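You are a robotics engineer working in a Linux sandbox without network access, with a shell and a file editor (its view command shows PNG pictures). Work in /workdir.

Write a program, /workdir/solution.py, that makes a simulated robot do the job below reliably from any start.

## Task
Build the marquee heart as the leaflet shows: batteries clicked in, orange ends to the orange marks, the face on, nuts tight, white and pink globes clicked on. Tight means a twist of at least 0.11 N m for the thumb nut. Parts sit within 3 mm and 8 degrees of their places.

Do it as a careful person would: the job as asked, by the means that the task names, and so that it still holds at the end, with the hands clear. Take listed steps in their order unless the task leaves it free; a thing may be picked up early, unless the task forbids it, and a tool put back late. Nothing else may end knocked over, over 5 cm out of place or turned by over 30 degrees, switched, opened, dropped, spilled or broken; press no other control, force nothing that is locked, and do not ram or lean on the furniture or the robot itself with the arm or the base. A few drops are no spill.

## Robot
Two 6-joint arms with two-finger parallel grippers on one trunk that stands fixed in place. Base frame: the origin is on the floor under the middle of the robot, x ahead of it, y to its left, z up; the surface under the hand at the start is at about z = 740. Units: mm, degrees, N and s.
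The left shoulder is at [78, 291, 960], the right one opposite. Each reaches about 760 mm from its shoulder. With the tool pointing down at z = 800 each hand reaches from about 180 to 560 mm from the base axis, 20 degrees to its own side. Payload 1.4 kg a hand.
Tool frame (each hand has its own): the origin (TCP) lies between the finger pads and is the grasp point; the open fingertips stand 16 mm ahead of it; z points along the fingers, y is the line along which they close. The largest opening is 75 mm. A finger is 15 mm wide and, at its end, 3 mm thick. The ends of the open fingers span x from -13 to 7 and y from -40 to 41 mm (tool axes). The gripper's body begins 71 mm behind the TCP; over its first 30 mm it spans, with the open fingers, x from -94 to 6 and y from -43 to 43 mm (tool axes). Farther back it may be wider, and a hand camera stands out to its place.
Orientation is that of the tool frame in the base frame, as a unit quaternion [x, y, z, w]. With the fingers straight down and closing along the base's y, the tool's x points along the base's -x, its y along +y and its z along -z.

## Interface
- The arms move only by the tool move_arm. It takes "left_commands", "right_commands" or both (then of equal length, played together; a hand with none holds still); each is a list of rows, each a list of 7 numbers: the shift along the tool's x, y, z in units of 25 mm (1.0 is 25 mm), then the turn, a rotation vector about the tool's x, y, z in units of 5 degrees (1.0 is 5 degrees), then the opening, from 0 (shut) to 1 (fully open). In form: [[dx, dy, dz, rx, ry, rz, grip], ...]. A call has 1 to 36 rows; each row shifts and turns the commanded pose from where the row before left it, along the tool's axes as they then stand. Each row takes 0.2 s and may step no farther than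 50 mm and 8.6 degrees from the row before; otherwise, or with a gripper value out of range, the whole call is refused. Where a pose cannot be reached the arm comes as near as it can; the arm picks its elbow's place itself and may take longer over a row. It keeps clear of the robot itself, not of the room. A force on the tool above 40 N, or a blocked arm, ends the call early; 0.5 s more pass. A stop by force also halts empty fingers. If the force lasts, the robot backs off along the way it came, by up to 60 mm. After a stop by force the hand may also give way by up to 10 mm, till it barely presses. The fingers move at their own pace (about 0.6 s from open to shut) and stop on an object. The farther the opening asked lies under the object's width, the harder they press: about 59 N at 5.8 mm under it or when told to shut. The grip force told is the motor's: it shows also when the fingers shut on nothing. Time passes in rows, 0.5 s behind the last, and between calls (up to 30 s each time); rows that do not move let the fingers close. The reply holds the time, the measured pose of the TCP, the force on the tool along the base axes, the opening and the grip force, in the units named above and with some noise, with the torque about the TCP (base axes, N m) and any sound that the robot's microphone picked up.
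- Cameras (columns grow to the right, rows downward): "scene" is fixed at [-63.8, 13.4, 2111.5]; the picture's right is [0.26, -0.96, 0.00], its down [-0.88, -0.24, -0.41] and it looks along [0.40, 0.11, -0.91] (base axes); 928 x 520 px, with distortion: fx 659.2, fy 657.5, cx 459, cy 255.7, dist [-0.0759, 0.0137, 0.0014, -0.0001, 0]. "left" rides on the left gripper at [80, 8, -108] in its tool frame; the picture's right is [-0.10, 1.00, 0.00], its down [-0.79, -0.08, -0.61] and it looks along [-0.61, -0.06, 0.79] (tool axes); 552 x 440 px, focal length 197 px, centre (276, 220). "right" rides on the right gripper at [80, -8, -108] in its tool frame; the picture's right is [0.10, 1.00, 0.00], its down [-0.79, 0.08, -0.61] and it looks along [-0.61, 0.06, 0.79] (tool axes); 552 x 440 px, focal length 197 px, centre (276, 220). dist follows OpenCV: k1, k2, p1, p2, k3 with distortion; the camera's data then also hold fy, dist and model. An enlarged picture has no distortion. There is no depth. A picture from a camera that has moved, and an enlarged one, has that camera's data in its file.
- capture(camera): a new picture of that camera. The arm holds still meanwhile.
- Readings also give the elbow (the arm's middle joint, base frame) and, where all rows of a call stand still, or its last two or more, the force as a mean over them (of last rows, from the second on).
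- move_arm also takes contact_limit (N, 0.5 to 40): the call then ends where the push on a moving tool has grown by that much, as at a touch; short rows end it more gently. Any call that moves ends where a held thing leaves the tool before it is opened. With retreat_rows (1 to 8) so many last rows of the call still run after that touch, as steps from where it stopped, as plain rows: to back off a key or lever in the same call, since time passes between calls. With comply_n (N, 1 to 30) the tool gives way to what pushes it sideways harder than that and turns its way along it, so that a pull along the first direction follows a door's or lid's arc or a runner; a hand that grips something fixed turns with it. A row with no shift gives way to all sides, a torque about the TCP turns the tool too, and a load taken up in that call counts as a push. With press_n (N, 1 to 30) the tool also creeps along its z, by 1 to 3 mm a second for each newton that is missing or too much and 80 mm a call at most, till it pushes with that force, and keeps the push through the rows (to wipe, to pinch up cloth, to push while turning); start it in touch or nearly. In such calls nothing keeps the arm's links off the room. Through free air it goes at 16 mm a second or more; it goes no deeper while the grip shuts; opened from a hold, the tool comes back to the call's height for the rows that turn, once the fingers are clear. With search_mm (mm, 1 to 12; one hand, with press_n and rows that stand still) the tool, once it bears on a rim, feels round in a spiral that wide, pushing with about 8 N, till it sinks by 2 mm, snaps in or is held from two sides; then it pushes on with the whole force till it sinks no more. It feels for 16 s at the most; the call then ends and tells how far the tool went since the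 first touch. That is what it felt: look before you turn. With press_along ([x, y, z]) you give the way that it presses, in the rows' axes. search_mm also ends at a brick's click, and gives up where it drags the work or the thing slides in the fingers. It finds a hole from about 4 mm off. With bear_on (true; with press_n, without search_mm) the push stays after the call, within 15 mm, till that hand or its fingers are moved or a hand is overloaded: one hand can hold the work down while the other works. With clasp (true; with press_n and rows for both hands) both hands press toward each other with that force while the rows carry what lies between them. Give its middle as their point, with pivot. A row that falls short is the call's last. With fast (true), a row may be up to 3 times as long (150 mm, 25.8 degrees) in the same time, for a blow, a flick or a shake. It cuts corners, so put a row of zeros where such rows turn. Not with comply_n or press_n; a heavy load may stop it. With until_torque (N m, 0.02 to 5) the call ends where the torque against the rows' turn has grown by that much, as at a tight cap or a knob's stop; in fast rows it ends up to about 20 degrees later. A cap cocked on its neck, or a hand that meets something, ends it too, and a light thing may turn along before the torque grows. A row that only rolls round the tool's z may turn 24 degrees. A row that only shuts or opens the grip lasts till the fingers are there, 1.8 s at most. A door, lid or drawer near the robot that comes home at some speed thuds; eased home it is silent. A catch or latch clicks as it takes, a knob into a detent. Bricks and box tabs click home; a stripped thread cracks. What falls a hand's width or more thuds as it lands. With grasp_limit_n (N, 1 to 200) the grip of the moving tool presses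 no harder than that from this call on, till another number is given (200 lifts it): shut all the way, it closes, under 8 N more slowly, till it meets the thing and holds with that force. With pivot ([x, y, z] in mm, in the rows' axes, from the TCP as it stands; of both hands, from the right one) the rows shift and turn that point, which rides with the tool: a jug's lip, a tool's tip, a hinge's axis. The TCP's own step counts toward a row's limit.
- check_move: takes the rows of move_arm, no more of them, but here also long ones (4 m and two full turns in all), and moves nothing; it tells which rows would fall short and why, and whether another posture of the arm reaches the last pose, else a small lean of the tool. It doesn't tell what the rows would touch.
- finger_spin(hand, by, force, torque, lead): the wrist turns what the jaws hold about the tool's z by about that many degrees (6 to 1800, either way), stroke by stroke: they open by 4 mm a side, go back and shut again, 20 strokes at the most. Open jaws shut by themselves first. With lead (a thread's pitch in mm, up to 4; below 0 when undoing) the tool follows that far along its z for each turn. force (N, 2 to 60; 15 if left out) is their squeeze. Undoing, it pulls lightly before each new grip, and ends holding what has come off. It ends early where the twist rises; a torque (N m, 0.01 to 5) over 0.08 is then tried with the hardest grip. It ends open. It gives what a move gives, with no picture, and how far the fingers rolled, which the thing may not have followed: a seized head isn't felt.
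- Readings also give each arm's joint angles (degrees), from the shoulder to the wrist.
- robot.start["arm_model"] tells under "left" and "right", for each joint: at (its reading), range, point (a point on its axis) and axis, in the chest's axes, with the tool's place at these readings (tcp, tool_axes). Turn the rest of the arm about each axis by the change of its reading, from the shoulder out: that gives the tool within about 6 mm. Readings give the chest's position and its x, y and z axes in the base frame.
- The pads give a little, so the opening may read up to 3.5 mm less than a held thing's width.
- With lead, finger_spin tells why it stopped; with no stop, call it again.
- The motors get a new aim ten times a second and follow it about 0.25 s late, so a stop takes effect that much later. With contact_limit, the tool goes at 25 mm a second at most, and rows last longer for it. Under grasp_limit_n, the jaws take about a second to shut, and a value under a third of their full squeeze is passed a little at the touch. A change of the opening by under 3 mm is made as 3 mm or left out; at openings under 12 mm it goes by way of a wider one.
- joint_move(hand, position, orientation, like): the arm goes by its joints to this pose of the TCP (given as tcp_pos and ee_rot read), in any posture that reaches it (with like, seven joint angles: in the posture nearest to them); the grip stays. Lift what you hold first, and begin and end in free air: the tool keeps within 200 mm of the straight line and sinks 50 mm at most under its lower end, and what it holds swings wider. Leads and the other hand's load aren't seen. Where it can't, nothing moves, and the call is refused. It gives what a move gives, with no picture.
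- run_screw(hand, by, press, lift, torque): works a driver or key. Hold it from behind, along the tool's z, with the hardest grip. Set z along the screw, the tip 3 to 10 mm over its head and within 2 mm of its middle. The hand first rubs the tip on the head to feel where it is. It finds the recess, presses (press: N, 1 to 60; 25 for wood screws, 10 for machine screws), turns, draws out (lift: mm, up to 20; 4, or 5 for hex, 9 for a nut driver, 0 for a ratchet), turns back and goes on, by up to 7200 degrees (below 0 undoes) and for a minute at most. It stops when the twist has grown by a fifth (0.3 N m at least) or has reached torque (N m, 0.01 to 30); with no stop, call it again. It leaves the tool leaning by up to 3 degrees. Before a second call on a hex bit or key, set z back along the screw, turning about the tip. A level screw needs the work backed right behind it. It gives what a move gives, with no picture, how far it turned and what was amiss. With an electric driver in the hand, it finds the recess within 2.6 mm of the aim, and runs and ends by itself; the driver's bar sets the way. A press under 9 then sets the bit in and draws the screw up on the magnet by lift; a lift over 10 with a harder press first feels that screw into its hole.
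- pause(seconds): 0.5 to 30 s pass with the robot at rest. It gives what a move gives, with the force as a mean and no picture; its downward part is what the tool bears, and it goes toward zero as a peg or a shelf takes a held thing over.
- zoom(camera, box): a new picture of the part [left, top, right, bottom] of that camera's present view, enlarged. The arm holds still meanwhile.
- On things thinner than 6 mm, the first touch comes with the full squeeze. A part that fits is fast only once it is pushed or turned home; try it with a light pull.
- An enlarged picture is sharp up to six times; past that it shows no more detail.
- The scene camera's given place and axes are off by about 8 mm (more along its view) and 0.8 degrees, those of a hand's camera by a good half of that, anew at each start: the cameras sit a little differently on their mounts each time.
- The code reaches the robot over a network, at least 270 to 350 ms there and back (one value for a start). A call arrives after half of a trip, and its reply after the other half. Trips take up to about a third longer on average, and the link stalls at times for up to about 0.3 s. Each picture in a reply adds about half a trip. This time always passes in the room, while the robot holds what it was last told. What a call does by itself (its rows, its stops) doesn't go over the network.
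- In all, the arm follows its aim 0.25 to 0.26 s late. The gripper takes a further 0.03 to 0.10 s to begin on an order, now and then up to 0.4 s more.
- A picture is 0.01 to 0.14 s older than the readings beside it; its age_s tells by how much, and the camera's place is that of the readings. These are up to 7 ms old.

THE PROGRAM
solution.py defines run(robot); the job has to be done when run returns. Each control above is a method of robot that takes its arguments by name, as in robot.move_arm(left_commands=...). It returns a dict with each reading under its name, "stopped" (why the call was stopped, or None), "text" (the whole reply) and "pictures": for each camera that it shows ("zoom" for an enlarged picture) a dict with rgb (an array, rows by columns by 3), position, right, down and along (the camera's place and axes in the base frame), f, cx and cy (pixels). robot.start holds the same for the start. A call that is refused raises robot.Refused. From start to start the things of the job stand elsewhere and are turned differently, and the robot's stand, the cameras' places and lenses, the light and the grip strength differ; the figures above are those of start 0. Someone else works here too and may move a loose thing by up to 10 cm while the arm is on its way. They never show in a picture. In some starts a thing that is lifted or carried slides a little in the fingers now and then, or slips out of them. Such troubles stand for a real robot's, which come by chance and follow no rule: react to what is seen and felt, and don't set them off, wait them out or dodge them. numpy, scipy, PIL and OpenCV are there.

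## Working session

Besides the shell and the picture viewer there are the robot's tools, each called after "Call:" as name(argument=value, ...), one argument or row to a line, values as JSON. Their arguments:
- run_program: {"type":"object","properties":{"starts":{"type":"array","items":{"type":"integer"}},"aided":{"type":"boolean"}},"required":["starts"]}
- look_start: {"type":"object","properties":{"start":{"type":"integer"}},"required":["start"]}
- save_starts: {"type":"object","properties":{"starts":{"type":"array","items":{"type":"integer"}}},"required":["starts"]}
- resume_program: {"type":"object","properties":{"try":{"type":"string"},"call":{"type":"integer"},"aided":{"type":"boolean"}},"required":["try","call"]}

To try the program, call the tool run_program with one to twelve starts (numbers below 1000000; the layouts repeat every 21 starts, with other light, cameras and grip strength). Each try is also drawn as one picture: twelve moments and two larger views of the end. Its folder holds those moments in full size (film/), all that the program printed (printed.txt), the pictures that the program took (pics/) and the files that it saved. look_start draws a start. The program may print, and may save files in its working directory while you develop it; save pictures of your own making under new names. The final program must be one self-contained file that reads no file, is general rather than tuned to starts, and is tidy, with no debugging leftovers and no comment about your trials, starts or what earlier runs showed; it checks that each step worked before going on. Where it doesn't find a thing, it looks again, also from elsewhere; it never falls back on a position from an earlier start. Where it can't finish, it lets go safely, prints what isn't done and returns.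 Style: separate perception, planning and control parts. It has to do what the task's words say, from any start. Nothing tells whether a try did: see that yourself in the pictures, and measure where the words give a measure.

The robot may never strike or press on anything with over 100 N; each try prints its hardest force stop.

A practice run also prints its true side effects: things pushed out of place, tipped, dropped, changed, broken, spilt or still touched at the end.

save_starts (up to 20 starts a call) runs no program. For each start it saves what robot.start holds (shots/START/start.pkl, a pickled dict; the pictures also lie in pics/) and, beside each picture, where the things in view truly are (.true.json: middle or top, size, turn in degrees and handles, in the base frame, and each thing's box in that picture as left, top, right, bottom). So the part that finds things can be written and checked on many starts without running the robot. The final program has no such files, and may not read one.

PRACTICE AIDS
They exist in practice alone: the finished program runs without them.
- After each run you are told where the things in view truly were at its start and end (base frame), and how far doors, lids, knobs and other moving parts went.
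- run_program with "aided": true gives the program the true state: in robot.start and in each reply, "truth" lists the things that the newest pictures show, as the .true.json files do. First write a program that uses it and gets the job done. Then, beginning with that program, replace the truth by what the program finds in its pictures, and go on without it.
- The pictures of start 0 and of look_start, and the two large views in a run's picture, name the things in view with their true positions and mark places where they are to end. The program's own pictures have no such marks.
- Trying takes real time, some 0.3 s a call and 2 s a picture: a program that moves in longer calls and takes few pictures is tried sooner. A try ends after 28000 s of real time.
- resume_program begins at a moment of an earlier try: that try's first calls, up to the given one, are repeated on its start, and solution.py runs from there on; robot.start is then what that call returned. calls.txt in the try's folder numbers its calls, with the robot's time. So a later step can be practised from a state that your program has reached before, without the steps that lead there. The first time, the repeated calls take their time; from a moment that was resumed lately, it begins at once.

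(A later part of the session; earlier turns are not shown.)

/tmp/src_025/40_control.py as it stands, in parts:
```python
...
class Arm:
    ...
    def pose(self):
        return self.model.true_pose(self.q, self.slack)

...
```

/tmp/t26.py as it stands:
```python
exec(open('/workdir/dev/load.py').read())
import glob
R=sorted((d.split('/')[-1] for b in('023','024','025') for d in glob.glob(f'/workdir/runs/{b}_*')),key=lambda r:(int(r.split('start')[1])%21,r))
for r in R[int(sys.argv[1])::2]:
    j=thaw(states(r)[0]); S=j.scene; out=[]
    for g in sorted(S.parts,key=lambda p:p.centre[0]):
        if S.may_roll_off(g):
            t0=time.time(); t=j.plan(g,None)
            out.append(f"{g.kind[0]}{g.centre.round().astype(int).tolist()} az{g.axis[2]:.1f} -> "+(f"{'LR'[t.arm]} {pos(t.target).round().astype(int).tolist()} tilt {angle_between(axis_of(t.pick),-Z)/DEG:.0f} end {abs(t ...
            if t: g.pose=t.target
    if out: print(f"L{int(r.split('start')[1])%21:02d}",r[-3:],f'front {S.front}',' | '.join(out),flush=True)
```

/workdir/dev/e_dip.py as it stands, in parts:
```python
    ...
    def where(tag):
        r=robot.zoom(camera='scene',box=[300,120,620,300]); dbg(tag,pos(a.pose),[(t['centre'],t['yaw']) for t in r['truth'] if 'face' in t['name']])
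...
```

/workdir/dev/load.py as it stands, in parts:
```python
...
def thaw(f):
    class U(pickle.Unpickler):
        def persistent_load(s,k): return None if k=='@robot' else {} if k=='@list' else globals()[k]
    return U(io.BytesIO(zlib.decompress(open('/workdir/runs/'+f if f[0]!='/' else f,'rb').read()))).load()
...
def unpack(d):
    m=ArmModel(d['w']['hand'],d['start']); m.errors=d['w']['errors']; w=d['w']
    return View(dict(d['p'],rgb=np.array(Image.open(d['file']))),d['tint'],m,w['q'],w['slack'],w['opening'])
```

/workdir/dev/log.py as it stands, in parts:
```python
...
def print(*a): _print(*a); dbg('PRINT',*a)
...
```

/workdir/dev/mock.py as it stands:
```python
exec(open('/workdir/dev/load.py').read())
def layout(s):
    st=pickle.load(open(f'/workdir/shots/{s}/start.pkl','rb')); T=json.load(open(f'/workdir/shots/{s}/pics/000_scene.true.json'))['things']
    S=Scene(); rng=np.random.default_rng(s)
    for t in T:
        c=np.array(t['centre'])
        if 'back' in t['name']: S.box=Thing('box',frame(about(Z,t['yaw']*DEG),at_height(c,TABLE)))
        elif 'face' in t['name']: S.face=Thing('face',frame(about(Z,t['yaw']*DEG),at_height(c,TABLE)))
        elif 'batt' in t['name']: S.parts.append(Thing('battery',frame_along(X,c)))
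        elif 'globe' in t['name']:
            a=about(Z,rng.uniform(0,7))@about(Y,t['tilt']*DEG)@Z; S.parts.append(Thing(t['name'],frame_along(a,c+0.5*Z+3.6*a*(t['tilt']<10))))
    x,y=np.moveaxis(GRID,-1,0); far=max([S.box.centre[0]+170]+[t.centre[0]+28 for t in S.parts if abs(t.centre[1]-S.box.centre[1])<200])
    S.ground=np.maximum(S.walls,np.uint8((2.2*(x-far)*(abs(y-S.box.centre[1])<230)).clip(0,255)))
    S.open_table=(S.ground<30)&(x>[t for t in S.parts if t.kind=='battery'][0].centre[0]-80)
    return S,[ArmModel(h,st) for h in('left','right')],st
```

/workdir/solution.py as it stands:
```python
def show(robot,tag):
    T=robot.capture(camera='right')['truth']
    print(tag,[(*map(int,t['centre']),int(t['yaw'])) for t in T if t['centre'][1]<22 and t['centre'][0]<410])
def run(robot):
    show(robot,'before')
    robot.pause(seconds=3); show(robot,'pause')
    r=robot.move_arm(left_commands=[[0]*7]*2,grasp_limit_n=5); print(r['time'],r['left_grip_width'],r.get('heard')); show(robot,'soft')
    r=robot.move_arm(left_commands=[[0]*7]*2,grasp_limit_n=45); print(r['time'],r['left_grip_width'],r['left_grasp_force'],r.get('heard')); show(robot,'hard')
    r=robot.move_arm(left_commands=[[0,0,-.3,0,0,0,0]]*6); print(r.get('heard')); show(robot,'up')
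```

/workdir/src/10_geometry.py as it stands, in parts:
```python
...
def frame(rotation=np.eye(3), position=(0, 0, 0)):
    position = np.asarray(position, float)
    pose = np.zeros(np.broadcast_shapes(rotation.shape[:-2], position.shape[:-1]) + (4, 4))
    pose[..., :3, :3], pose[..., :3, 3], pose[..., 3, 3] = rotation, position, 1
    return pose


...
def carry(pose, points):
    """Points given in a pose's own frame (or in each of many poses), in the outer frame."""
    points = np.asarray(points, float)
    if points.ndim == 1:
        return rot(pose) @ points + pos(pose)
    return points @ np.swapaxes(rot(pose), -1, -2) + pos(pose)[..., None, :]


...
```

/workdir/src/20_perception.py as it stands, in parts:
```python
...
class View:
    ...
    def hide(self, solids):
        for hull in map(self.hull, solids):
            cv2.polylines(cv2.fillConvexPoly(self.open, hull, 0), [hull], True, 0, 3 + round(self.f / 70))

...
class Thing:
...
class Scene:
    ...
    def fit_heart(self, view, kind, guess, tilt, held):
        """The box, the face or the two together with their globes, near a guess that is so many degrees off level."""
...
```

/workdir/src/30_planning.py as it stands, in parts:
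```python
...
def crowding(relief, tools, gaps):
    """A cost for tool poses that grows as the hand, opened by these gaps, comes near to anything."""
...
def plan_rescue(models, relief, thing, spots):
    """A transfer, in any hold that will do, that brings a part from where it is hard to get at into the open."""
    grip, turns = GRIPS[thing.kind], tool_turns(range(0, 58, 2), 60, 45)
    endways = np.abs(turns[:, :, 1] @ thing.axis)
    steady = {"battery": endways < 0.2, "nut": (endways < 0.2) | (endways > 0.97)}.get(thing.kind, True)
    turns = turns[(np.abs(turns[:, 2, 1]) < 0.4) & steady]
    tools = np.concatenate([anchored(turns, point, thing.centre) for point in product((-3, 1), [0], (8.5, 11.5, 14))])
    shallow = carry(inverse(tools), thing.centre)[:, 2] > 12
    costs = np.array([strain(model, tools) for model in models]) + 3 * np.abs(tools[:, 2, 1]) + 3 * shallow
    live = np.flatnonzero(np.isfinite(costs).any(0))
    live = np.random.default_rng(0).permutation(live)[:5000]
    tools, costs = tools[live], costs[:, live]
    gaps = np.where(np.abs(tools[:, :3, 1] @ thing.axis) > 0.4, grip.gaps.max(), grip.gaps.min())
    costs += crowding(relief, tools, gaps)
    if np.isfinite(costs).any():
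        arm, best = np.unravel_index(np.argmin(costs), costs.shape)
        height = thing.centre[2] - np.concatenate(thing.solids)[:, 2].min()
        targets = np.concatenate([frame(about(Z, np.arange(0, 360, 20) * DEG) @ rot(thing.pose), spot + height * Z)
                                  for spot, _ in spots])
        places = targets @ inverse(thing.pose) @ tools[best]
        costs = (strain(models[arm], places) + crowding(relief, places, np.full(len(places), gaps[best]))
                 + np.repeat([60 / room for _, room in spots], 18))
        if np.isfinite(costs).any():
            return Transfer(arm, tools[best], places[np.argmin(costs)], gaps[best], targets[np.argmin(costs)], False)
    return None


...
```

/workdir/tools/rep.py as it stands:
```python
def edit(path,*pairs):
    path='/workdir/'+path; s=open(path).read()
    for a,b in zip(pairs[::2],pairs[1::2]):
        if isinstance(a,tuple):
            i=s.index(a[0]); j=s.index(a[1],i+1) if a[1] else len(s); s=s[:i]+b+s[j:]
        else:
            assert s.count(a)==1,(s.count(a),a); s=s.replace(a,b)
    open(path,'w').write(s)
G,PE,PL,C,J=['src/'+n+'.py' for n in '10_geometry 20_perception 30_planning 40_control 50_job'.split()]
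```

```bash
cd /workdir && python - <<'EOF'
import sys; sys.path.insert(0,'/workdir/tools')
from rep import *
edit(PL,'''    gaps = np.where(np.abs(tools[:, :3, 1] @ thing.axis) > 0.4, grip.gaps.max(), grip.gaps.min())
    costs += crowding(relief, tools, gaps)
''','''    askew = np.abs(tools[:, :3, 1] @ thing.axis) > 0.4
    gaps = np.where(askew, grip.gaps.max(), grip.gaps.min())
    costs += crowding(relief, tools, gaps) + 0.5 * askew
''')
EOF
export OMP_NUM_THREADS=1; (python /tmp/t26.py 0 > /tmp/o0 2>&1 & python /tmp/t26.py 1 > /tmp/o1 2>&1; wait); sort /tmp/o0 /tmp/o1; cat dev/dry.py; cat tools/build.sh
```

```text
L01 421 front 251 p[355, -270, 759] az-0.6 -> R [384, -444, 753] tilt 6 end 0.10 1s
L01 526 front 251 p[356, -271, 759] az0.1 -> R [384, -444, 753] tilt 6 end 0.24 1s
L04 319 front 208 w[250, -191, 762] az0.1 -> R [400, -368, 753] tilt 2 end 0.28 1s
L04 529 front 207 w[248, -192, 763] az0.3 -> R [400, -368, 753] tilt 0 end 0.29 1s
L07 322 front 268 p[374, -215, 759] az0.1 -> R [400, -388, 753] tilt 2 end 0.31 1s
L07 532 front 269 p[375, -215, 760] az0.1 -> R [400, -388, 753] tilt 4 end 0.21 1s
L08 428 front 265 p[314, -237, 760] az-0.0 -> R [444, -420, 753] tilt 2 end 0.21 1s | w[370, -331, 760] az0.0 -> R [392, -400, 753] tilt 6 end 0.06 1s
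L09 429 front 258 p[339, -139, 760] az0.1 -> R [400, -416, 753] tilt 10 end 0.15 1s
L13 433 front 255 p[356, -73, 761] az-0.0 -> R [400, -328, 753] tilt 6 end 0.35 1s
L14 434 front 260 p[356, -247, 759] az-0.1 -> R [388, -384, 753] tilt 0 end 0.13 1s
L15 540 front 210 p[274, -232, 757] az-0.5 -> R [400, -392, 753] tilt 2 end 0.38 1s
L16 331 front 211 w[288, -108, 763] az-0.0 -> R [400, -404, 753] tilt 4 end 0.11 1s
L16 541 front 211 w[288, -108, 763] az-0.0 -> R [400, -404, 753] tilt 2 end 0.10 1s
# dry run of the built solution.py with perception and physics stubbed out: dry.py START...
import sys,os,pickle,json,time
exec(compile(open('/workdir/solution.py').read(),'solution.py','exec')); os.makedirs('/tmp/dry'+sys.argv[1],exist_ok=True); os.chdir('/tmp/dry'+sys.argv[1]); os.system('rm -f /tmp/dry%s/*'%sys.argv[1]+'')
exec(open('/workdir/dev/mock.py').read().split('\n',1)[1])
N=[0,0]; JOB=[None]
def command(s,aims,hold,**o):
    rows=s.rows_through(aims); N[0]+=1; N[1]+=len(rows)+hold+4
    assert (length(rows[:,:3])<=2).all() and (length(rows[:,3:])<=1.72).all()
    if len(aims) and s.model.leeway(s.model.forward(np.array(aims))).min()<-1.5: sys.stdout.write(' LIMIT%.0f'%s.model.leeway(s.model.forward(np.array(aims))).min())
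    s.aim=[s.aim,*aims][-1]; s.heard+='snap'; s.lim=o.get('grasp_limit_n',getattr(s,'lim',0)); return {'time':0,s.hand+'_grasp_force':0}
def note(s,r):
    s.reply=r; h=JOB[0] and JOB[0].held; s.opening=max(s.grip*75,GRIPS[h.kind if h else 'nut'].width if s.grip==0 else 0); s.force=np.zeros(3); s.torque=np.array([0,0,.3*(s.grip==0 and s.lim>20)])
def follow(s,poses,touching=False):
    q=s.joints_for(poses); s.note(s.command(q,1)); s.q=q[-1]; s.slack=np.zeros(6)
Arm.command,Arm.note,Arm.follow=command,note,follow
def look(s,points=None,least=184):
    if points is not None: zoom_box(s.model,s.lens,s.pose,points,least)
    N[0]+=1; return View(s.robot.start['pictures'][s.hand],s.tint,s.model,s.q,s.slack,s.opening)
Arm.look=look
def fit(views,shape,guess,*a,**k): return Sighting(views[-1],None,guess,None,100,1.)
def spots(*a): return []
Scene.identify=lambda s,views,kind,spot,*a,**k: Thing(kind,min(JOB[0].scene.parts,key=lambda t:length(t.centre-spot)).pose,1.)
def has_colour(*a): return True
def locate_heart(views,kind,*a): return (JOB[0].scene.face if kind=='face' else JOB[0].scene.box).pose
def get_ready(B):
    JOB[0]=B; B.scene=S; S.front=int(GRID[S.open_table][:,0].min())
    for k,a in enumerate((Z,at_height(circle(7)[s%7],0),Z)): S.parts.append(Thing('nut',frame_along(a,free_spots(S,B.relief())[k+1][0]+10*Z)))
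    return [X,X]
Workbench.get_ready=get_ready
class R: Refused=KeyError
for s in map(int,sys.argv[1:]):
    S,_,R.start=layout(s); JOB[0]=None; N[:]=0,0; t0=time.time(); sys.stdout.write(f'{s}: '); run(R); sys.stdout.write(f'   calls {N[0]} sim {N[1]*.2:.0f}s cpu {time.time()-t0:.0f}s\n')
#!/bin/bash
# build.sh [dev files...]  -> solution.py (src only when no argument is given)
cd /workdir
python - "$@" <<'P'
import sys,glob
parts=[open(f).read().strip('\n') for f in sorted(glob.glob('src/*.py'))+sys.argv[1:]]
open('solution.py','w').write('\n\n\n'.join(parts)+'\n')
compile(open('solution.py').read(),'solution.py','exec')
P
```

```bash
cd /workdir; tools/build.sh dev/log.py && export OMP_NUM_THREADS=1; (timeout 500 python dev/dry.py 4 0 > /tmp/o0 2>&1 & timeout 500 python dev/dry.py 8 3 > /tmp/o1 2>&1; wait); cat /tmp/o0 /tmp/o1; cat > /tmp/t27.py <<'EOF'
exec(open('/workdir/dev/load.py').read())
H=pickle.load(open('/tmp/heart.pkl','rb'))
Q=[]
for h in H[::6]:
    j=thaw(h['state']); S=j.scene; v=unpack(h); st=[s for s in j.steps if s.name==h['step']][0]
    if h['w']['opening']<27: v.hide(Thing('pink globe',frame(position=carry(v.tool,(-1,0,9)))).bulk)
    else: S.parts.append(Thing(st.kind,S.box.pose@st.seat,seat=st.seat))
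    s=S.fit_heart(v,'heart',S.box.pose,.3,None); Q.append((s.share,h['x'][6]))
print(len(Q),np.percentile(Q,[0,5,50,95],axis=0).T)
EOF
python /tmp/t27.py
```

```text
4: The heart is built.
   calls 798 sim 1278s cpu 79s
0: The heart is built.
   calls 828 sim 1356s cpu 78s
8: The heart is built.
   calls 789 sim 1282s cpu 67s
3: The heart is built.
   calls 758 sim 1232s cpu 54s
84 [[0.61 0.68 0.84 0.97]
 [0.63 0.81 0.97 1.  ]]
```

Call:
run_program(
  starts=[630,633,634,635,636,638,639,641,642,643,644,650],
  aided=true,
)

```text
start 630: the program ran to its end; ended at 2847 s after 1388 calls; force stops 0; side effects: none; picture: runs/027_start630/film.png
truly, at the start (base frame, mm): heart back box middle [556.0, 187.0, 758.0], turned 93.0 degrees; red heart face middle [477.0, 477.0, 749.0], turned 71.0 degrees; white globe middle [335.0, 189.0, 752.0], turned 165.0 degrees; pink globe middle [493.0, -180.0, 760.0], turned 10.0 degrees; white globe middle [470.0, 33.0, 752.0], turned 81.0 degrees; pink globe middle [401.0, -79.0, 760.0], turned 93.0 degrees; white globe middle [396.0, 126.0, 752.0], turned 163.0 degrees; pink globe middle [421.0, -294.0, 752.0], turned -86.0 degrees; white globe middle [330.0, -106.0, 752.0], turned -143.0 degrees; pink globe middle [362.0, -216.0, 752.0], turned -124.0 degrees; white globe middle [377.0, 256.0, 752.0], turned -19.0 degrees; pink globe middle [356.0, -269.0, 752.0], turned -180.0 degrees; white globe middle [742.0, -119.0, 752.0], turned -42.0 degrees; pink globe middle [500.0, -37.0, 759.0], turned -5.0 degrees; battery middle [386.0, 19.0, 755.0], turned 0.0 degrees; battery middle [386.0, -25.0, 755.0], turned 0.0 degrees
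truly, at the end (base frame, mm): heart back box middle [554.0, 195.0, 758.0], turned 92.0 degrees; red heart face middle [554.0, 195.0, 775.0], turned 92.0 degrees; white globe middle [500.0, 194.0, 786.0], turned 87.0 degrees; pink globe middle [523.0, 283.0, 786.0], turned -154.0 degrees; white globe middle [559.0, 256.0, 786.0], turned -160.0 degrees; pink globe middle [592.0, 227.0, 786.0], turned -97.0 degrees; white globe middle [626.0, 198.0, 786.0], turned 91.0 degrees; pink globe middle [529.0, 106.0, 786.0], turned -163.0 degrees; white globe middle [487.0, 115.0, 786.0], turned -154.0 degrees; pink globe middle [477.0, 230.0, 786.0], turned -104.0 degrees; white globe middle [482.0, 272.0, 786.0], turned 146.0 degrees; pink globe middle [479.0, 156.0, 786.0], turned 160.0 degrees; white globe middle [563.0, 135.0, 786.0], turned -119.0 degrees; pink globe middle [594.0, 166.0, 786.0], turned 3.0 degrees; thumb nut middle [585.0, 196.0, 777.0], turned -49.0 degrees; thumb nut middle [517.0, 246.0, 777.0], turned -11.0 degrees
laying the parts out: it isn't in the fingers
pink globe 1: it isn't where it was
pink globe 1: it isn't where it was
pink globe 6: it isn't where it was
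The heart is built.

start 633: the program ran to its end; ended at 3041 s after 1532 calls; force stops 0; side effects: none; picture: runs/027_start633/film.png
truly, at the start (base frame, mm): heart back box middle [465.0, 140.0, 758.0], turned -90.0 degrees; red heart face middle [515.0, 477.0, 749.0], turned -109.0 degrees; white globe middle [629.0, -310.0, 752.0], turned -36.0 degrees; pink globe middle [706.0, 39.0, 752.0], turned 19.0 degrees; white globe middle [361.0, -271.0, 752.0], turned -52.0 degrees; pink globe middle [477.0, -68.0, 759.0], turned 144.0 degrees; white globe middle [431.0, -77.0, 758.0], turned 48.0 degrees; pink globe middle [535.0, -175.0, 760.0], turned -68.0 degrees; white globe middle [693.0, -205.0, 752.0], turned -66.0 degrees; pink globe middle [634.0, -229.0, 752.0], turned -174.0 degrees; white globe middle [419.0, -248.0, 751.0], turned 18.0 degrees; pink globe middle [619.0, 187.0, 752.0], turned 38.0 degrees; white globe middle [460.0, -162.0, 760.0], turned 116.0 degrees; pink globe middle [331.0, 34.0, 752.0], turned -4.0 degrees; battery middle [386.0, 19.0, 755.0], turned 0.0 degrees; battery middle [386.0, -25.0, 755.0], turned 0.0 degrees
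truly, at the end (base frame, mm): heart back box middle [466.0, 138.0, 758.0], turned -92.0 degrees; red heart face middle [466.0, 139.0, 775.0], turned -92.0 degrees; white globe middle [537.0, 215.0, 786.0], turned -14.0 degrees; pink globe middle [724.0, 10.0, 751.0], turned -85.0 degrees; white globe middle [461.0, 199.0, 786.0], turned -50.0 degrees; pink globe middle [541.0, 100.0, 786.0], turned 45.0 degrees; white globe middle [394.0, 140.0, 786.0], turned -92.0 degrees; pink globe middle [543.0, 173.0, 786.0], turned -86.0 degrees; white globe middle [520.0, 137.0, 786.0], turned 141.0 degrees; pink globe middle [496.0, 226.0, 786.0], turned -100.0 degrees; white globe middle [533.0, 58.0, 786.0], turned 51.0 degrees; pink globe middle [426.0, 109.0, 786.0], turned 112.0 degrees; white globe middle [458.0, 78.0, 786.0], turned -117.0 degrees; pink globe middle [492.0, 49.0, 786.0], turned 149.0 degrees; thumb nut middle [500.0, 86.0, 777.0], turned -93.0 degrees; thumb nut middle [435.0, 139.0, 777.0], turned 34.0 degrees
laying the parts out: it isn't in the fingers
laying the parts out: no hand can get at it
nut 2: it isn't on its stud, hub down
white globe 1: it isn't where it was
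pink globe 6: no hand can get at it
pink globe 6: no hand can get at it
pink globe 6: no hand can get at it
pink globe 6: no hand can get at it
pink globe 6: no hand can get at it
pink globe 6: no hand can get at it
pink globe 6: no hand can get at it
pink globe 6: no hand can get at it
Giving up: pink globe 6 didn't work in 8 attempts
Not done: pink globe 6

start 634: the program ran to its end; ended at 3058 s after 1571 calls; force stops 0; side effects: none; picture: runs/027_start634/film.png
truly, at the start (base frame, mm): heart back box middle [468.0, 185.0, 758.0], turned 96.0 degrees; red heart face middle [385.0, 504.0, 749.0], turned -51.0 degrees; white globe middle [265.0, -119.0, 760.0], turned -95.0 degrees; pink globe middle [370.0, 23.0, 752.0], turned 179.0 degrees; white globe middle [318.0, 183.0, 752.0], turned -73.0 degrees; pink globe middle [550.0, -155.0, 752.0], turned -19.0 degrees; white globe middle [254.0, -194.0, 760.0], turned 79.0 degrees; pink globe middle [514.0, -244.0, 752.0], turned 38.0 degrees; white globe middle [261.0, 138.0, 752.0], turned -118.0 degrees; pink globe middle [333.0, -98.0, 759.0], turned -177.0 degrees; white globe middle [329.0, -184.0, 756.0], turned 43.0 degrees; pink globe middle [402.0, -129.0, 760.0], turned -154.0 degrees; white globe middle [575.0, -3.0, 752.0], turned -51.0 degrees; pink globe middle [256.0, -290.0, 752.0], turned -71.0 degrees; battery middle [286.0, 19.0, 755.0], turned 0.0 degrees; battery middle [286.0, -25.0, 755.0], turned 0.0 degrees
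truly, at the end (base frame, mm): heart back box middle [451.0, 196.0, 758.0], turned 89.0 degrees; red heart face middle [452.0, 195.0, 775.0], turned 89.0 degrees; white globe middle [383.0, 275.0, 786.0], turned -166.0 degrees; pink globe middle [491.0, 226.0, 786.0], turned -157.0 degrees; white globe middle [381.0, 118.0, 786.0], turned 99.0 degrees; pink globe middle [375.0, 159.0, 786.0], turned 22.0 degrees; white globe middle [458.0, 135.0, 786.0], turned 169.0 degrees; pink globe middle [422.0, 108.0, 786.0], turned 118.0 degrees; white globe middle [524.0, 195.0, 786.0], turned 109.0 degrees; pink globe middle [424.0, 284.0, 786.0], turned 165.0 degrees; white globe middle [398.0, 196.0, 786.0], turned -110.0 degrees; pink globe middle [375.0, 233.0, 786.0], turned -16.0 degrees; white globe middle [459.0, 256.0, 786.0], turned -142.0 degrees; pink globe middle [491.0, 165.0, 786.0], turned 141.0 degrees; thumb nut middle [482.0, 195.0, 777.0], turned -6.0 degrees; thumb nut middle [416.0, 144.0, 777.0], turned 169.0 degrees
white globe 1: it isn't where it was
white globe 1: it isn't where it was
The heart is built.

start 635: the program ran to its end; ended at 2371 s after 1168 calls; force stops 0; side effects: none; picture: runs/027_start635/film.png
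truly, at the start (base frame, mm): heart back box middle [415.0, 40.0, 758.0], turned -90.0 degrees; red heart face middle [444.0, 350.0, 749.0], turned -47.0 degrees; white globe middle [564.0, -16.0, 752.0], turned 8.0 degrees; pink globe middle [340.0, -360.0, 752.0], turned 170.0 degrees; white globe middle [569.0, 108.0, 752.0], turned 36.0 degrees; pink globe middle [662.0, -195.0, 752.0], turned 172.0 degrees; white globe middle [295.0, -343.0, 752.0], turned 76.0 degrees; pink globe middle [431.0, -201.0, 760.0], turned 8.0 degrees; white globe middle [274.0, -215.0, 752.0], turned -26.0 degrees; pink globe middle [638.0, -269.0, 752.0], turned 171.0 degrees; white globe middle [383.0, -172.0, 757.0], turned 42.0 degrees; pink globe middle [587.0, -115.0, 752.0], turned -6.0 degrees; white globe middle [487.0, -246.0, 760.0], turned -142.0 degrees; pink globe middle [275.0, -70.0, 752.0], turned 87.0 degrees; battery middle [336.0, -81.0, 755.0], turned 0.0 degrees; battery middle [336.0, -125.0, 755.0], turned 0.0 degrees
truly, at the end (base frame, mm): heart back box middle [416.0, 40.0, 758.0], turned -92.0 degrees; red heart face middle [416.0, 39.0, 775.0], turned -92.0 degrees; white globe middle [344.0, 42.0, 786.0], turned -102.0 degrees; pink globe middle [377.0, 71.0, 786.0], turned -151.0 degrees; white globe middle [407.0, -21.0, 786.0], turned -146.0 degrees; pink globe middle [494.0, 74.0, 786.0], turned 160.0 degrees; white globe middle [411.0, 101.0, 786.0], turned 154.0 degrees; pink globe middle [491.0, 0.0, 786.0], turned -89.0 degrees; white globe middle [470.0, 38.0, 786.0], turned 163.0 degrees; pink globe middle [447.0, 127.0, 786.0], turned -143.0 degrees; white globe middle [482.0, -41.0, 786.0], turned -45.0 degrees; pink globe middle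 [441.0, -50.0, 786.0], turned -78.0 degrees; white globe middle [488.0, 116.0, 786.0], turned 1.0 degrees; pink globe middle [376.0, 11.0, 786.0], turned 130.0 degrees; battery middle [410.0, 40.0, 754.0], turned -92.0 degrees; battery middle [446.0, 39.0, 754.0], turned -92.0 degrees
The heart is built.

start 636: the program ran to its end; ended at 2459 s after 1212 calls; force stops 0; side effects: none; picture: runs/027_start636/film.png
truly, at the start (base frame, mm): heart back box middle [340.0, 213.0, 758.0], turned -88.0 degrees; red heart face middle [456.0, 530.0, 749.0], turned -102.0 degrees; white globe middle [555.0, -70.0, 752.0], turned 178.0 degrees; pink globe middle [307.0, -217.0, 752.0], turned 172.0 degrees; white globe middle [541.0, 177.0, 752.0], turned 132.0 degrees; pink globe middle [405.0, -96.0, 760.0], turned -123.0 degrees; white globe middle [436.0, -94.0, 760.0], turned -163.0 degrees; pink globe middle [518.0, -218.0, 752.0], turned -167.0 degrees; white globe middle [487.0, 88.0, 752.0], turned -133.0 degrees; pink globe middle [245.0, -229.0, 752.0], turned -5.0 degrees; white globe middle [354.0, 1.0, 760.0], turned -98.0 degrees; pink globe middle [424.0, -179.0, 752.0], turned -29.0 degrees; white globe middle [546.0, -8.0, 752.0], turned 135.0 degrees; pink globe middle [468.0, -229.0, 752.0], turned -87.0 degrees; battery middle [286.0, 69.0, 755.0], turned 0.0 degrees; battery middle [286.0, 25.0, 755.0], turned 0.0 degrees
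truly, at the end (base frame, mm): heart back box middle [337.0, 208.0, 758.0], turned -91.0 degrees; red heart face middle [337.0, 208.0, 775.0], turned -91.0 degrees; white globe middle [331.0, 269.0, 786.0], turned -144.0 degrees; pink globe middle [413.0, 170.0, 786.0], turned -136.0 degrees; white globe middle [330.0, 147.0, 786.0], turned 177.0 degrees; pink globe middle [297.0, 178.0, 786.0], turned -161.0 degrees; white globe middle [408.0, 286.0, 786.0], turned 104.0 degrees; pink globe middle [298.0, 239.0, 786.0], turned 14.0 degrees; white globe middle [265.0, 209.0, 786.0], turned 179.0 degrees; pink globe middle [414.0, 244.0, 786.0], turned -111.0 degrees; white globe middle [405.0, 129.0, 786.0], turned 55.0 degrees; pink globe middle [364.0, 119.0, 786.0], turned -158.0 degrees; white globe middle [391.0, 207.0, 786.0], turned 44.0 degrees; pink globe middle [367.0, 296.0, 786.0], turned 171.0 degrees; thumb nut middle [373.0, 260.0, 777.0], turned -165.0 degrees; thumb nut middle [306.0, 209.0, 777.0], turned -55.0 degrees
nut 2: it isn't on its stud, hub down
The heart is built.

start 638: the program ran to its end; ended at 2518 s after 1189 calls; force stops 0; side effects: none; picture: runs/027_start638/film.png
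truly, at the start (base frame, mm): heart back box middle [415.0, -10.0, 758.0], turned -90.0 degrees; red heart face middle [424.0, 329.0, 749.0], turned -132.0 degrees; white globe middle [271.0, -106.0, 752.0], turned 151.0 degrees; pink globe middle [315.0, -238.0, 760.0], turned 176.0 degrees; white globe middle [513.0, -401.0, 752.0], turned -113.0 degrees; pink globe middle [310.0, -313.0, 760.0], turned 20.0 degrees; white globe middle [605.0, -168.0, 752.0], turned 100.0 degrees; pink globe middle [379.0, -455.0, 752.0], turned -57.0 degrees; white globe middle [370.0, -329.0, 760.0], turned -153.0 degrees; pink globe middle [494.0, -204.0, 760.0], turned -156.0 degrees; white globe middle [595.0, -105.0, 752.0], turned -176.0 degrees; pink globe middle [636.0, -251.0, 752.0], turned 121.0 degrees; white globe middle [576.0, -247.0, 752.0], turned 78.0 degrees; pink globe middle [608.0, -42.0, 752.0], turned 126.0 degrees; battery middle [336.0, -131.0, 755.0], turned 0.0 degrees; battery middle [336.0, -175.0, 755.0], turned 0.0 degrees
truly, at the end (base frame, mm): heart back box middle [424.0, -2.0, 758.0], turned -91.0 degrees; red heart face middle [424.0, -2.0, 775.0], turned -91.0 degrees; white globe middle [352.0, -1.0, 786.0], turned 148.0 degrees; pink globe middle [385.0, 29.0, 786.0], turned 133.0 degrees; white globe middle [478.0, -2.0, 786.0], turned -102.0 degrees; pink globe middle [501.0, 34.0, 786.0], turned 163.0 degrees; white globe middle [494.0, 76.0, 786.0], turned 83.0 degrees; pink globe middle [453.0, 86.0, 786.0], turned 161.0 degrees; white globe middle [418.0, 59.0, 786.0], turned 134.0 degrees; pink globe middle [452.0, -90.0, 786.0], turned 172.0 degrees; white globe middle [417.0, -63.0, 786.0], turned -40.0 degrees; pink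 globe middle [500.0, -40.0, 786.0], turned -128.0 degrees; white globe middle [493.0, -81.0, 786.0], turned 80.0 degrees; pink globe middle [385.0, -32.0, 786.0], turned 153.0 degrees; thumb nut middle [460.0, 50.0, 777.0], turned 148.0 degrees; thumb nut middle [459.0, -54.0, 777.0], turned 121.0 degrees
white globe 3: it isn't where it was
The heart is built.

start 639: the program ran to its end; ended at 2508 s after 1187 calls; force stops 0; side effects: none; picture: runs/027_start639/film.png
truly, at the start (base frame, mm): heart back box middle [411.0, 94.0, 758.0], turned -89.0 degrees; red heart face middle [466.0, 457.0, 749.0], turned -59.0 degrees; white globe middle [349.0, -304.0, 752.0], turned -39.0 degrees; pink globe middle [338.0, -141.0, 760.0], turned -104.0 degrees; white globe middle [611.0, 20.0, 752.0], turned 79.0 degrees; pink globe middle [383.0, -120.0, 756.0], turned -126.0 degrees; white globe middle [568.0, -2.0, 752.0], turned 94.0 degrees; pink globe middle [280.0, -129.0, 752.0], turned -70.0 degrees; white globe middle [350.0, -234.0, 760.0], turned -174.0 degrees; pink globe middle [466.0, -197.0, 759.0], turned -21.0 degrees; white globe middle [416.0, -339.0, 752.0], turned -84.0 degrees; pink globe middle [625.0, -260.0, 752.0], turned -166.0 degrees; white globe middle [507.0, -352.0, 752.0], turned 76.0 degrees; pink globe middle [452.0, -361.0, 752.0], turned 150.0 degrees; battery middle [336.0, -31.0, 755.0], turned 0.0 degrees; battery middle [336.0, -75.0, 755.0], turned 0.0 degrees
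truly, at the end (base frame, mm): heart back box middle [416.0, 95.0, 758.0], turned -92.0 degrees; red heart face middle [416.0, 96.0, 775.0], turned -92.0 degrees; white globe middle [483.0, 15.0, 786.0], turned -146.0 degrees; pink globe middle [377.0, 127.0, 786.0], turned -55.0 degrees; white globe middle [487.0, 172.0, 786.0], turned -21.0 degrees; pink globe middle [376.0, 66.0, 786.0], turned -126.0 degrees; white globe middle [344.0, 98.0, 786.0], turned -127.0 degrees; pink globe middle [441.0, 6.0, 786.0], turned 32.0 degrees; white globe middle [407.0, 35.0, 786.0], turned 118.0 degrees; pink globe middle [491.0, 56.0, 786.0], turned 113.0 degrees; white globe middle [470.0, 94.0, 786.0], turned 126.0 degrees; pink globe middle [493.0, 130.0, 786.0], turned -75.0 degrees; white globe middle [411.0, 156.0, 786.0], turned -176.0 degrees; pink globe middle [447.0, 183.0, 786.0], turned -95.0 degrees; thumb nut middle [449.0, 42.0, 777.0], turned -95.0 degrees; thumb nut middle [453.0, 146.0, 777.0], turned 15.0 degrees
nut 1: it isn't where it was
The heart is built.

start 641: the program ran to its end; ended at 2408 s after 1300 calls; force stops 0; side effects: none; picture: runs/027_start641/film.png
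truly, at the start (base frame, mm): heart back box middle [391.0, 27.0, 758.0], turned -88.0 degrees; red heart face middle [476.0, 320.0, 749.0], turned 78.0 degrees; white globe middle [538.0, -78.0, 752.0], turned -119.0 degrees; pink globe middle [433.0, -403.0, 752.0], turned 59.0 degrees; white globe middle [381.0, -334.0, 754.0], turned -146.0 degrees; pink globe middle [582.0, -439.0, 752.0], turned 37.0 degrees; white globe middle [658.0, -234.0, 752.0], turned -87.0 degrees; pink globe middle [489.0, -389.0, 752.0], turned -1.0 degrees; white globe middle [281.0, -381.0, 752.0], turned 136.0 degrees; pink globe middle [598.0, -221.0, 752.0], turned 63.0 degrees; white globe middle [603.0, 84.0, 752.0], turned 55.0 degrees; pink globe middle [456.0, -321.0, 760.0], turned 84.0 degrees; white globe middle [560.0, -5.0, 752.0], turned 180.0 degrees; pink globe middle [375.0, -415.0, 752.0], turned 39.0 degrees; battery middle [336.0, -131.0, 755.0], turned 0.0 degrees; battery middle [336.0, -175.0, 755.0], turned 0.0 degrees
truly, at the end (base frame, mm): heart back box middle [397.0, 25.0, 758.0], turned -88.0 degrees; red heart face middle [397.0, 25.0, 775.0], turned -88.0 degrees; white globe middle [392.0, -36.0, 786.0], turned -174.0 degrees; pink globe middle [433.0, -403.0, 752.0], turned 59.0 degrees; white globe middle [450.0, 26.0, 786.0], turned 152.0 degrees; pink globe middle [582.0, -439.0, 752.0], turned 37.0 degrees; white globe middle [463.0, 105.0, 786.0], turned 125.0 degrees; pink globe middle [489.0, -389.0, 752.0], turned -1.0 degrees; white globe middle [281.0, -381.0, 752.0], turned 136.0 degrees; pink globe middle [598.0, -221.0, 752.0], turned 63.0 degrees; white globe middle [468.0, -52.0, 786.0], turned 141.0 degrees; pink globe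 middle [459.0, -321.0, 760.0], turned -3.0 degrees; white globe middle [324.0, 23.0, 786.0], turned 107.0 degrees; pink globe middle [375.0, -415.0, 752.0], turned 39.0 degrees; thumb nut middle [433.0, -26.0, 777.0], turned 36.0 degrees; thumb nut middle [430.0, 78.0, 777.0], turned 120.0 degrees
nut 2: the fingers don't get round it
white globe 6: the fingers don't get round it
white globe 6: the fingers don't get round it
white globe 6: the fingers don't get round it
white globe 6: the fingers don't get round it
white globe 6: the fingers don't get round it
white globe 6: the fingers don't get round it
white globe 6: the fingers don't get round it
white globe 6: the fingers don't get round it
Giving up: white globe 6 didn't work in 8 attempts
Not done: white globe 6, pink globe 1, pink globe 2, pink globe 3, pink globe 4, pink globe 5, pink globe 6

start 642: the program ran to its end; ended at 2631 s after 1289 calls; force stops 0; side effects: none; picture: runs/027_start642/film.png
truly, at the start (base frame, mm): heart back box middle [512.0, 153.0, 758.0], turned -110.0 degrees; red heart face middle [618.0, 483.0, 749.0], turned 166.0 degrees; white globe middle [672.0, -81.0, 752.0], turned 102.0 degrees; pink globe middle [663.0, -146.0, 752.0], turned 87.0 degrees; white globe middle [537.0, -186.0, 760.0], turned -14.0 degrees; pink globe middle [647.0, -230.0, 752.0], turned 139.0 degrees; white globe middle [569.0, -101.0, 761.0], turned -80.0 degrees; pink globe middle [369.0, -236.0, 760.0], turned -50.0 degrees; white globe middle [461.0, -207.0, 760.0], turned 156.0 degrees; pink globe middle [585.0, -169.0, 760.0], turned 34.0 degrees; white globe middle [621.0, -60.0, 752.0], turned -129.0 degrees; pink globe middle [327.0, -150.0, 752.0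], turned -14.0 degrees; white globe middle [495.0, -305.0, 752.0], turned -172.0 degrees; pink globe middle [658.0, -291.0, 752.0], turned -99.0 degrees; battery middle [386.0, -31.0, 755.0], turned 0.0 degrees; battery middle [386.0, -75.0, 755.0], turned 0.0 degrees
truly, at the end (base frame, mm): heart back box middle [504.0, 159.0, 758.0], turned -112.0 degrees; red heart face middle [503.0, 159.0, 775.0], turned -112.0 degrees; white globe middle [539.0, 60.0, 786.0], turned -175.0 degrees; pink globe middle [456.0, 145.0, 786.0], turned -147.0 degrees; white globe middle [554.0, 139.0, 786.0], turned -67.0 degrees; pink globe middle [561.0, 96.0, 786.0], turned 145.0 degrees; white globe middle [475.0, 105.0, 786.0], turned -170.0 degrees; pink globe middle [589.0, 164.0, 786.0], turned -83.0 degrees; white globe middle [597.0, 206.0, 786.0], turned -155.0 degrees; pink globe middle [479.0, 202.0, 786.0], turned 111.0 degrees; white globe middle [437.0, 186.0, 786.0], turned -175.0 degrees; pink globe middle [497.0, 66.0, 786.0], turned 138.0 degrees; white globe middle [520.0, 218.0, 786.0], turned 135.0 degrees; pink globe middle [563.0, 230.0, 786.0], turned 114.0 degrees; thumb nut middle [475.0, 170.0, 777.0], turned -137.0 degrees; thumb nut middle [517.0, 97.0, 777.0], turned 110.0 degrees
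pink globe 1: it isn't where it was
The heart is built.

start 643: the program ran to its end; ended at 2539 s after 1269 calls; force stops 0; side effects: none; picture: runs/027_start643/film.png
truly, at the start (base frame, mm): heart back box middle [415.0, 190.0, 758.0], turned -90.0 degrees; red heart face middle [476.0, 479.0, 749.0], turned -150.0 degrees; white globe middle [486.0, -55.0, 760.0], turned 97.0 degrees; pink globe middle [594.0, 187.0, 752.0], turned 150.0 degrees; white globe middle [606.0, 125.0, 752.0], turned -125.0 degrees; pink globe middle [538.0, -218.0, 752.0], turned 100.0 degrees; white globe middle [614.0, 61.0, 752.0], turned -104.0 degrees; pink globe middle [363.0, -72.0, 760.0], turned -113.0 degrees; white globe middle [424.0, -224.0, 752.0], turned 107.0 degrees; pink globe middle [362.0, -197.0, 752.0], turned -146.0 degrees; white globe middle [606.0, 274.0, 752.0], turned 174.0 degrees; pink globe middle [312.0, -220.0, 752.0], turned -169.0 degrees; white globe middle [620.0, -115.0, 752.0], turned 3.0 degrees; pink globe middle [400.0, -110.0, 759.0], turned 126.0 degrees; battery middle [336.0, 69.0, 755.0], turned 0.0 degrees; battery middle [336.0, 25.0, 755.0], turned 0.0 degrees
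truly, at the end (base frame, mm): heart back box middle [415.0, 188.0, 758.0], turned -92.0 degrees; red heart face middle [415.0, 189.0, 775.0], turned -92.0 degrees; white globe middle [469.0, 187.0, 786.0], turned -165.0 degrees; pink globe middle [374.0, 159.0, 786.0], turned 134.0 degrees; white globe middle [343.0, 191.0, 786.0], turned -61.0 degrees; pink globe middle [493.0, 223.0, 786.0], turned -73.0 degrees; white globe middle [481.0, 108.0, 786.0], turned 86.0 degrees; pink globe middle [446.0, 276.0, 786.0], turned 130.0 degrees; white globe middle [410.0, 249.0, 786.0], turned 139.0 degrees; pink globe middle [490.0, 149.0, 786.0], turned 145.0 degrees; white globe middle [406.0, 128.0, 786.0], turned -123.0 degrees; pink globe middle [377.0, 220.0, 786.0], turned 172.0 degrees; white globe middle [487.0, 264.0, 786.0], turned -116.0 degrees; pink globe middle [440.0, 99.0, 786.0], turned 13.0 degrees; thumb nut middle [452.0, 239.0, 777.0], turned 119.0 degrees; thumb nut middle [448.0, 135.0, 777.0], turned 95.0 degrees
pink globe 4: the fingers don't get round it
pink globe 5: the fingers don't get round it
The heart is built.

start 644: the program ran to its end; ended at 2434 s after 1161 calls; force stops 0; side effects: none; picture: runs/027_start644/film.png
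truly, at the start (base frame, mm): heart back box middle [415.0, 90.0, 758.0], turned -90.0 degrees; red heart face middle [449.0, 392.0, 749.0], turned -106.0 degrees; white globe middle [702.0, -267.0, 752.0], turned -2.0 degrees; pink globe middle [352.0, -245.0, 760.0], turned -23.0 degrees; white globe middle [318.0, -323.0, 752.0], turned -109.0 degrees; pink globe middle [286.0, -168.0, 752.0], turned -151.0 degrees; white globe middle [588.0, -193.0, 752.0], turned -60.0 degrees; pink globe middle [464.0, -317.0, 751.0], turned 143.0 degrees; white globe middle [634.0, 52.0, 752.0], turned -166.0 degrees; pink globe middle [458.0, -377.0, 752.0], turned 76.0 degrees; white globe middle [439.0, -182.0, 760.0], turned 113.0 degrees; pink globe middle [544.0, -40.0, 754.0], turned 174.0 degrees; white globe middle [267.0, 47.0, 752.0], turned -116.0 degrees; pink globe middle [393.0, -118.0, 760.0], turned 140.0 degrees; battery middle [336.0, -31.0, 755.0], turned 0.0 degrees; battery middle [336.0, -75.0, 755.0], turned 0.0 degrees
truly, at the end (base frame, mm): heart back box middle [411.0, 93.0, 758.0], turned -92.0 degrees; red heart face middle [412.0, 92.0, 775.0], turned -91.0 degrees; white globe middle [483.0, 169.0, 786.0], turned 6.0 degrees; pink globe middle [373.0, 124.0, 786.0], turned -174.0 degrees; white globe middle [465.0, 91.0, 786.0], turned 157.0 degrees; pink globe middle [487.0, 54.0, 786.0], turned 102.0 degrees; white globe middle [479.0, 13.0, 786.0], turned -104.0 degrees; pink globe middle [489.0, 128.0, 786.0], turned -43.0 degrees; white globe middle [406.0, 154.0, 786.0], turned -125.0 degrees; pink globe middle [442.0, 180.0, 786.0], turned 110.0 degrees; white globe middle [403.0, 32.0, 786.0], turned -176.0 degrees; pink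 globe middle [371.0, 63.0, 786.0], turned 152.0 degrees; white globe middle [339.0, 95.0, 786.0], turned 114.0 degrees; pink globe middle [437.0, 4.0, 786.0], turned -87.0 degrees; battery middle [405.0, 93.0, 754.0], turned -91.0 degrees; battery middle [441.0, 92.0, 754.0], turned -91.0 degrees
white globe 2: it isn't where it was
The heart is built.

start 650: the program ran to its end; ended at 2761 s after 1354 calls; force stops 0; side effects: none; picture: runs/027_start650/film.png
truly, at the start (base frame, mm): heart back box middle [365.0, 140.0, 758.0], turned -90.0 degrees; red heart face middle [374.0, 466.0, 749.0], turned -85.0 degrees; white globe middle [230.0, 19.0, 752.0], turned -60.0 degrees; pink globe middle [581.0, -62.0, 752.0], turned -113.0 degrees; white globe middle [227.0, -176.0, 752.0], turned 54.0 degrees; pink globe middle [591.0, -119.0, 752.0], turned 38.0 degrees; white globe middle [380.0, -100.0, 760.0], turned 93.0 degrees; pink globe middle [584.0, 218.0, 752.0], turned -30.0 degrees; white globe middle [428.0, -171.0, 760.0], turned -63.0 degrees; pink globe middle [334.0, -305.0, 752.0], turned -125.0 degrees; white globe middle [556.0, 162.0, 752.0], turned 54.0 degrees; pink globe middle [482.0, -49.0, 760.0], turned 135.0 degrees; white globe middle [366.0, -247.0, 752.0], turned -73.0 degrees; pink globe middle [550.0, -180.0, 752.0], turned 53.0 degrees; battery middle [286.0, 19.0, 755.0], turned 0.0 degrees; battery middle [286.0, -25.0, 755.0], turned 0.0 degrees
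truly, at the end (base frame, mm): heart back box middle [368.0, 134.0, 758.0], turned -90.0 degrees; red heart face middle [368.0, 134.0, 775.0], turned -90.0 degrees; white globe middle [295.0, 134.0, 786.0], turned 95.0 degrees; pink globe middle [444.0, 97.0, 786.0], turned 153.0 degrees; white globe middle [437.0, 212.0, 786.0], turned -121.0 degrees; pink globe middle [444.0, 171.0, 786.0], turned -113.0 degrees; white globe middle [437.0, 55.0, 786.0], turned -170.0 degrees; pink globe middle [395.0, 45.0, 786.0], turned 153.0 degrees; white globe middle [421.0, 134.0, 786.0], turned -97.0 degrees; pink globe middle [328.0, 164.0, 786.0], turned -101.0 degrees; white globe middle [361.0, 73.0, 786.0], turned 60.0 degrees; pink globe middle [328.0, 103.0, 786.0], turned 132.0 degrees; white globe middle [361.0, 195.0, 786.0], turned -157.0 degrees; pink globe middle [396.0, 222.0, 786.0], turned -69.0 degrees; thumb nut middle [337.0, 134.0, 777.0], turned 8.0 degrees; thumb nut middle [403.0, 186.0, 777.0], turned 107.0 degrees
white globe 6: it isn't where it was
white globe 6: it isn't where it was
The heart is built.
```

```bash
cd /workdir && cp -r src /tmp/src_027; grep -n "FAILED\|=====" runs/027_start641/dbg.txt | cut -c1-150 | tail -22; n=$(grep -n "===== white globe 6" runs/027_start641/dbg.txt | cut -d: -f1); sed -n "$n,+40p" runs/027_start641/dbg.txt | cut -c1-200; cat tools/q.py
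```

```text
2:[82] ===== battery 1 call 82 t 170.3
24:[105] ===== battery 2 call 105 t 228.3
45:[127] ===== the face call 127 t 267.9
59:[149] ===== nut 1 call 149 t 310.0
198:[339] ===== nut 2 call 339 t 683.5
204:[357] FAILED the fingers don't get round it < take fetch set_nut_on screw_nut_on persist do _do2 build run run
317:[507] ===== nut 3 call 507 t 1019.5
437:[668] ===== white globe 1 call 668 t 1348.6
476:[721] ===== white globe 2 call 721 t 1449.5
517:[781] ===== white globe 3 call 781 t 1572.0
556:[834] ===== white globe 4 call 834 t 1673.7
586:[874] ===== white globe 5 call 874 t 1751.6
632:[934] ===== white globe 6 call 934 t 1871.6
638:[952] FAILED the fingers don't get round it < take fetch click_in persist do _do2 build run run <module>
645:[969] FAILED the fingers don't get round it < take fetch click_in persist do _do2 build run run <module>
653:[1024] FAILED the fingers don't get round it < take fetch click_in persist do _do2 build run run <module>
661:[1079] FAILED the fingers don't get round it < take fetch click_in persist do _do2 build run run <module>
669:[1134] FAILED the fingers don't get round it < take fetch click_in persist do _do2 build run run <module>
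677:[1189] FAILED the fingers don't get round it < take fetch click_in persist do _do2 build run run <module>
685:[1244] FAILED the fingers don't get round it < take fetch click_in persist do _do2 build run run <module>
693:[1299] FAILED the fingers don't get round it < take fetch click_in persist do _do2 build run run <module>
695:[1299] FAILED white globe 6 didn't work in 8 attempts < persist do _do2 build run run <module> _run_code _run_module_as_main
[934] ===== white globe 6 call 934 t 1871.6
[934] plan white globe R pick [ 270.1 -375.8  760.8] ax [ 0.24 -0.23 -0.94] place [375.6 189.4 759.4] ax [ 0.43  0.25 -0.87] rest az 0
[937] refresh white globe True [ 274.7 -378.3  752.7] ax [-0.73  0.69  0.  ] q1.00 1 true [281.0, -381.0, 752.0] tilt 91 yaw 136.0
[937] plan white globe R pick [ 271.8 -375.5  760.2] ax [ 0.27 -0.26 -0.93] place [375.6 189.4 759.4] ax [ 0.43  0.25 -0.87] rest az 0
[939] refresh white globe True [ 275.  -378.2  752.7] ax [-0.72  0.69 -0.01] q1.00 2 true [281.0, -381.0, 752.0] tilt 91 yaw 136.0
[951] settle [-1.4   2.03 29.86] [0.41 0.39 0.07]
[952] FAILED the fingers don't get round it < take fetch click_in persist do _do2 build run run <module>
[952] PRINT white globe 6: the fingers don't get round it
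[952] plan white globe R pick [ 272.  -375.3  760.1] ax [ 0.27 -0.26 -0.93] place [375.6 189.4 759.4] ax [ 0.43  0.25 -0.87] rest az 0
[954] refresh white globe True [ 274.5 -378.4  752.8] ax [-0.73  0.68  0.01] q1.00 1 true [281.0, -381.0, 752.0] tilt 91 yaw 136.0
[954] plan white globe R pick [ 271.6 -375.6  760.4] ax [ 0.27 -0.25 -0.93] place [375.6 189.4 759.4] ax [ 0.43  0.25 -0.87] rest az 0
[956] refresh white globe True [ 274.9 -378.3  752.9] ax [-0.72  0.69 -0.01] q1.00 2 true [281.0, -381.0, 752.0] tilt 91 yaw 136.0
[968] settle [-2.31  1.23 29.23] [ 0.14  0.44 -0.1 ]
[969] FAILED the fingers don't get round it < take fetch click_in persist do _do2 build run run <module>
[969] PRINT white globe 6: the fingers don't get round it
[1007] SEARCH white globe () [[275.0, -378.0, 753.0]]
[1007] plan white globe R pick [ 271.9 -375.4  760.4] ax [ 0.27 -0.26 -0.93] place [375.6 189.4 759.4] ax [ 0.43  0.25 -0.87] rest az 0
[1009] refresh white globe True [ 274.6 -377.6  753.4] ax [-0.71  0.7   0.02] q0.98 1 true [281.0, -381.0, 752.0] tilt 91 yaw 136.0
[1009] plan white globe R pick [ 271.7 -374.8  761. ] ax [ 0.26 -0.25 -0.93] place [375.6 189.4 759.4] ax [ 0.43  0.25 -0.87] rest az 0
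[1011] refresh white globe True [ 274.5 -378.4  753. ] ax [-0.72  0.69 -0.  ] q0.99 2 true [281.0, -381.0, 752.0] tilt 91 yaw 136.0
[1023] settle [-1.8  -0.34 25.83] [-0.    0.52 -0.04]
[1024] FAILED the fingers don't get round it < take fetch click_in persist do _do2 build run run <module>
[1024] PRINT white globe 6: the fingers don't get round it
[1062] SEARCH white globe () [[275.0, -378.0, 753.0]]
[1062] plan white globe R pick [ 271.5 -375.5  760.5] ax [ 0.27 -0.26 -0.93] place [375.6 189.4 759.4] ax [ 0.43  0.25 -0.87] rest az 0
[1064] refresh white globe True [ 274.6 -377.5  753.7] ax [-0.71  0.7   0.01] q0.97 1 true [281.0, -381.0, 752.0] tilt 91 yaw 136.0
[1064] plan white globe R pick [ 271.7 -374.7  761.3] ax [ 0.26 -0.25 -0.93] place [375.6 189.4 759.4] ax [ 0.43  0.25 -0.87] rest az 0
[1066] refresh white globe True [ 274.5 -378.5  752.6] ax [-0.72  0.7  -0.  ] q0.98 2 true [281.0, -381.0, 752.0] tilt 91 yaw 136.0
[1078] settle [-2.13 -0.62 28.2 ] [-0.22  0.53  0.  ]
[1079] FAILED the fingers don't get round it < take fetch click_in persist do _do2 build run run <module>
[1079] PRINT white globe 6: the fingers don't get round it
[1117] SEARCH white globe () [[274.0, -379.0, 753.0]]
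[1117] plan white globe R pick [ 271.5 -375.7  760.1] ax [ 0.27 -0.26 -0.93] place [375.6 189.4 759.4] ax [ 0.43  0.25 -0.87] rest az 0
[1119] refresh white globe True [ 274.8 -377.6  753.6] ax [-0.71  0.7   0.01] q0.97 1 true [281.0, -381.0, 752.0] tilt 91 yaw 136.0
[1119] plan white globe R pick [ 271.9 -374.7  761.2] ax [ 0.26 -0.26 -0.93] place [375.6 189.4 759.4] ax [ 0.43  0.25 -0.87] rest az 0
[1121] refresh white globe True [ 274.7 -378.5  752.4] ax [-0.72  0.69 -0.01] q0.99 2 true [281.0, -381.0, 752.0] tilt 91 yaw 136.0
[1133] settle [-0.67  0.58 28.27] [0.31 0.48 0.1 ]
[1134] FAILED the fingers don't get round it < take fetch click_in persist do _do2 build run run <module>
[1134] PRINT white globe 6: the fingers don't get round it
[1172] SEARCH white globe () [[275.0, -378.0, 752.0]]
[1172] plan white globe R pick [ 271.7 -375.6  759.8] ax [ 0.27 -0.26 -0.93] place [375.6 189.4 759.4] ax [ 0.43  0.25 -0.87] rest az 0
import pickle,sys,numpy as np
np.set_printoptions(precision=1,suppress=True,linewidth=200)
L=pickle.load(open(f'/workdir/runs/{sys.argv[1]}/log.pkl','rb'))
known=('z of','mean force','_tcp_pos','_ee_rot','_ft_force','_wrist_torque','_grip_width','_grasp_force','_joint angles','_elbow','time','text','pictures','stopped','truth','chest position','chest axes')
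for n in range(int(sys.argv[2]),int(sys.argv[3])+1):
    e=L[n]; r=e['reply']
    if e['name']!='move_arm': continue
    h='left' if 'left_commands' in e['args'] else 'right'; m=e.get('move')
    print(n,h[0],len(e['args'][h+'_commands']),r['time'],np.array(r[h+'_joint angles']),np.array(r[h+'_tcp_pos']).round(),np.array(r[h+'_ft_force']).round(),r[h+'_grip_width'],*(['aim',np.degrees(m['aim']).round(),'miss',m['miss'][:3].round()] if m else []),{k[:60]:str(v)[:80] for k,v in r.items() if not k.endswith(known)} or '')
```

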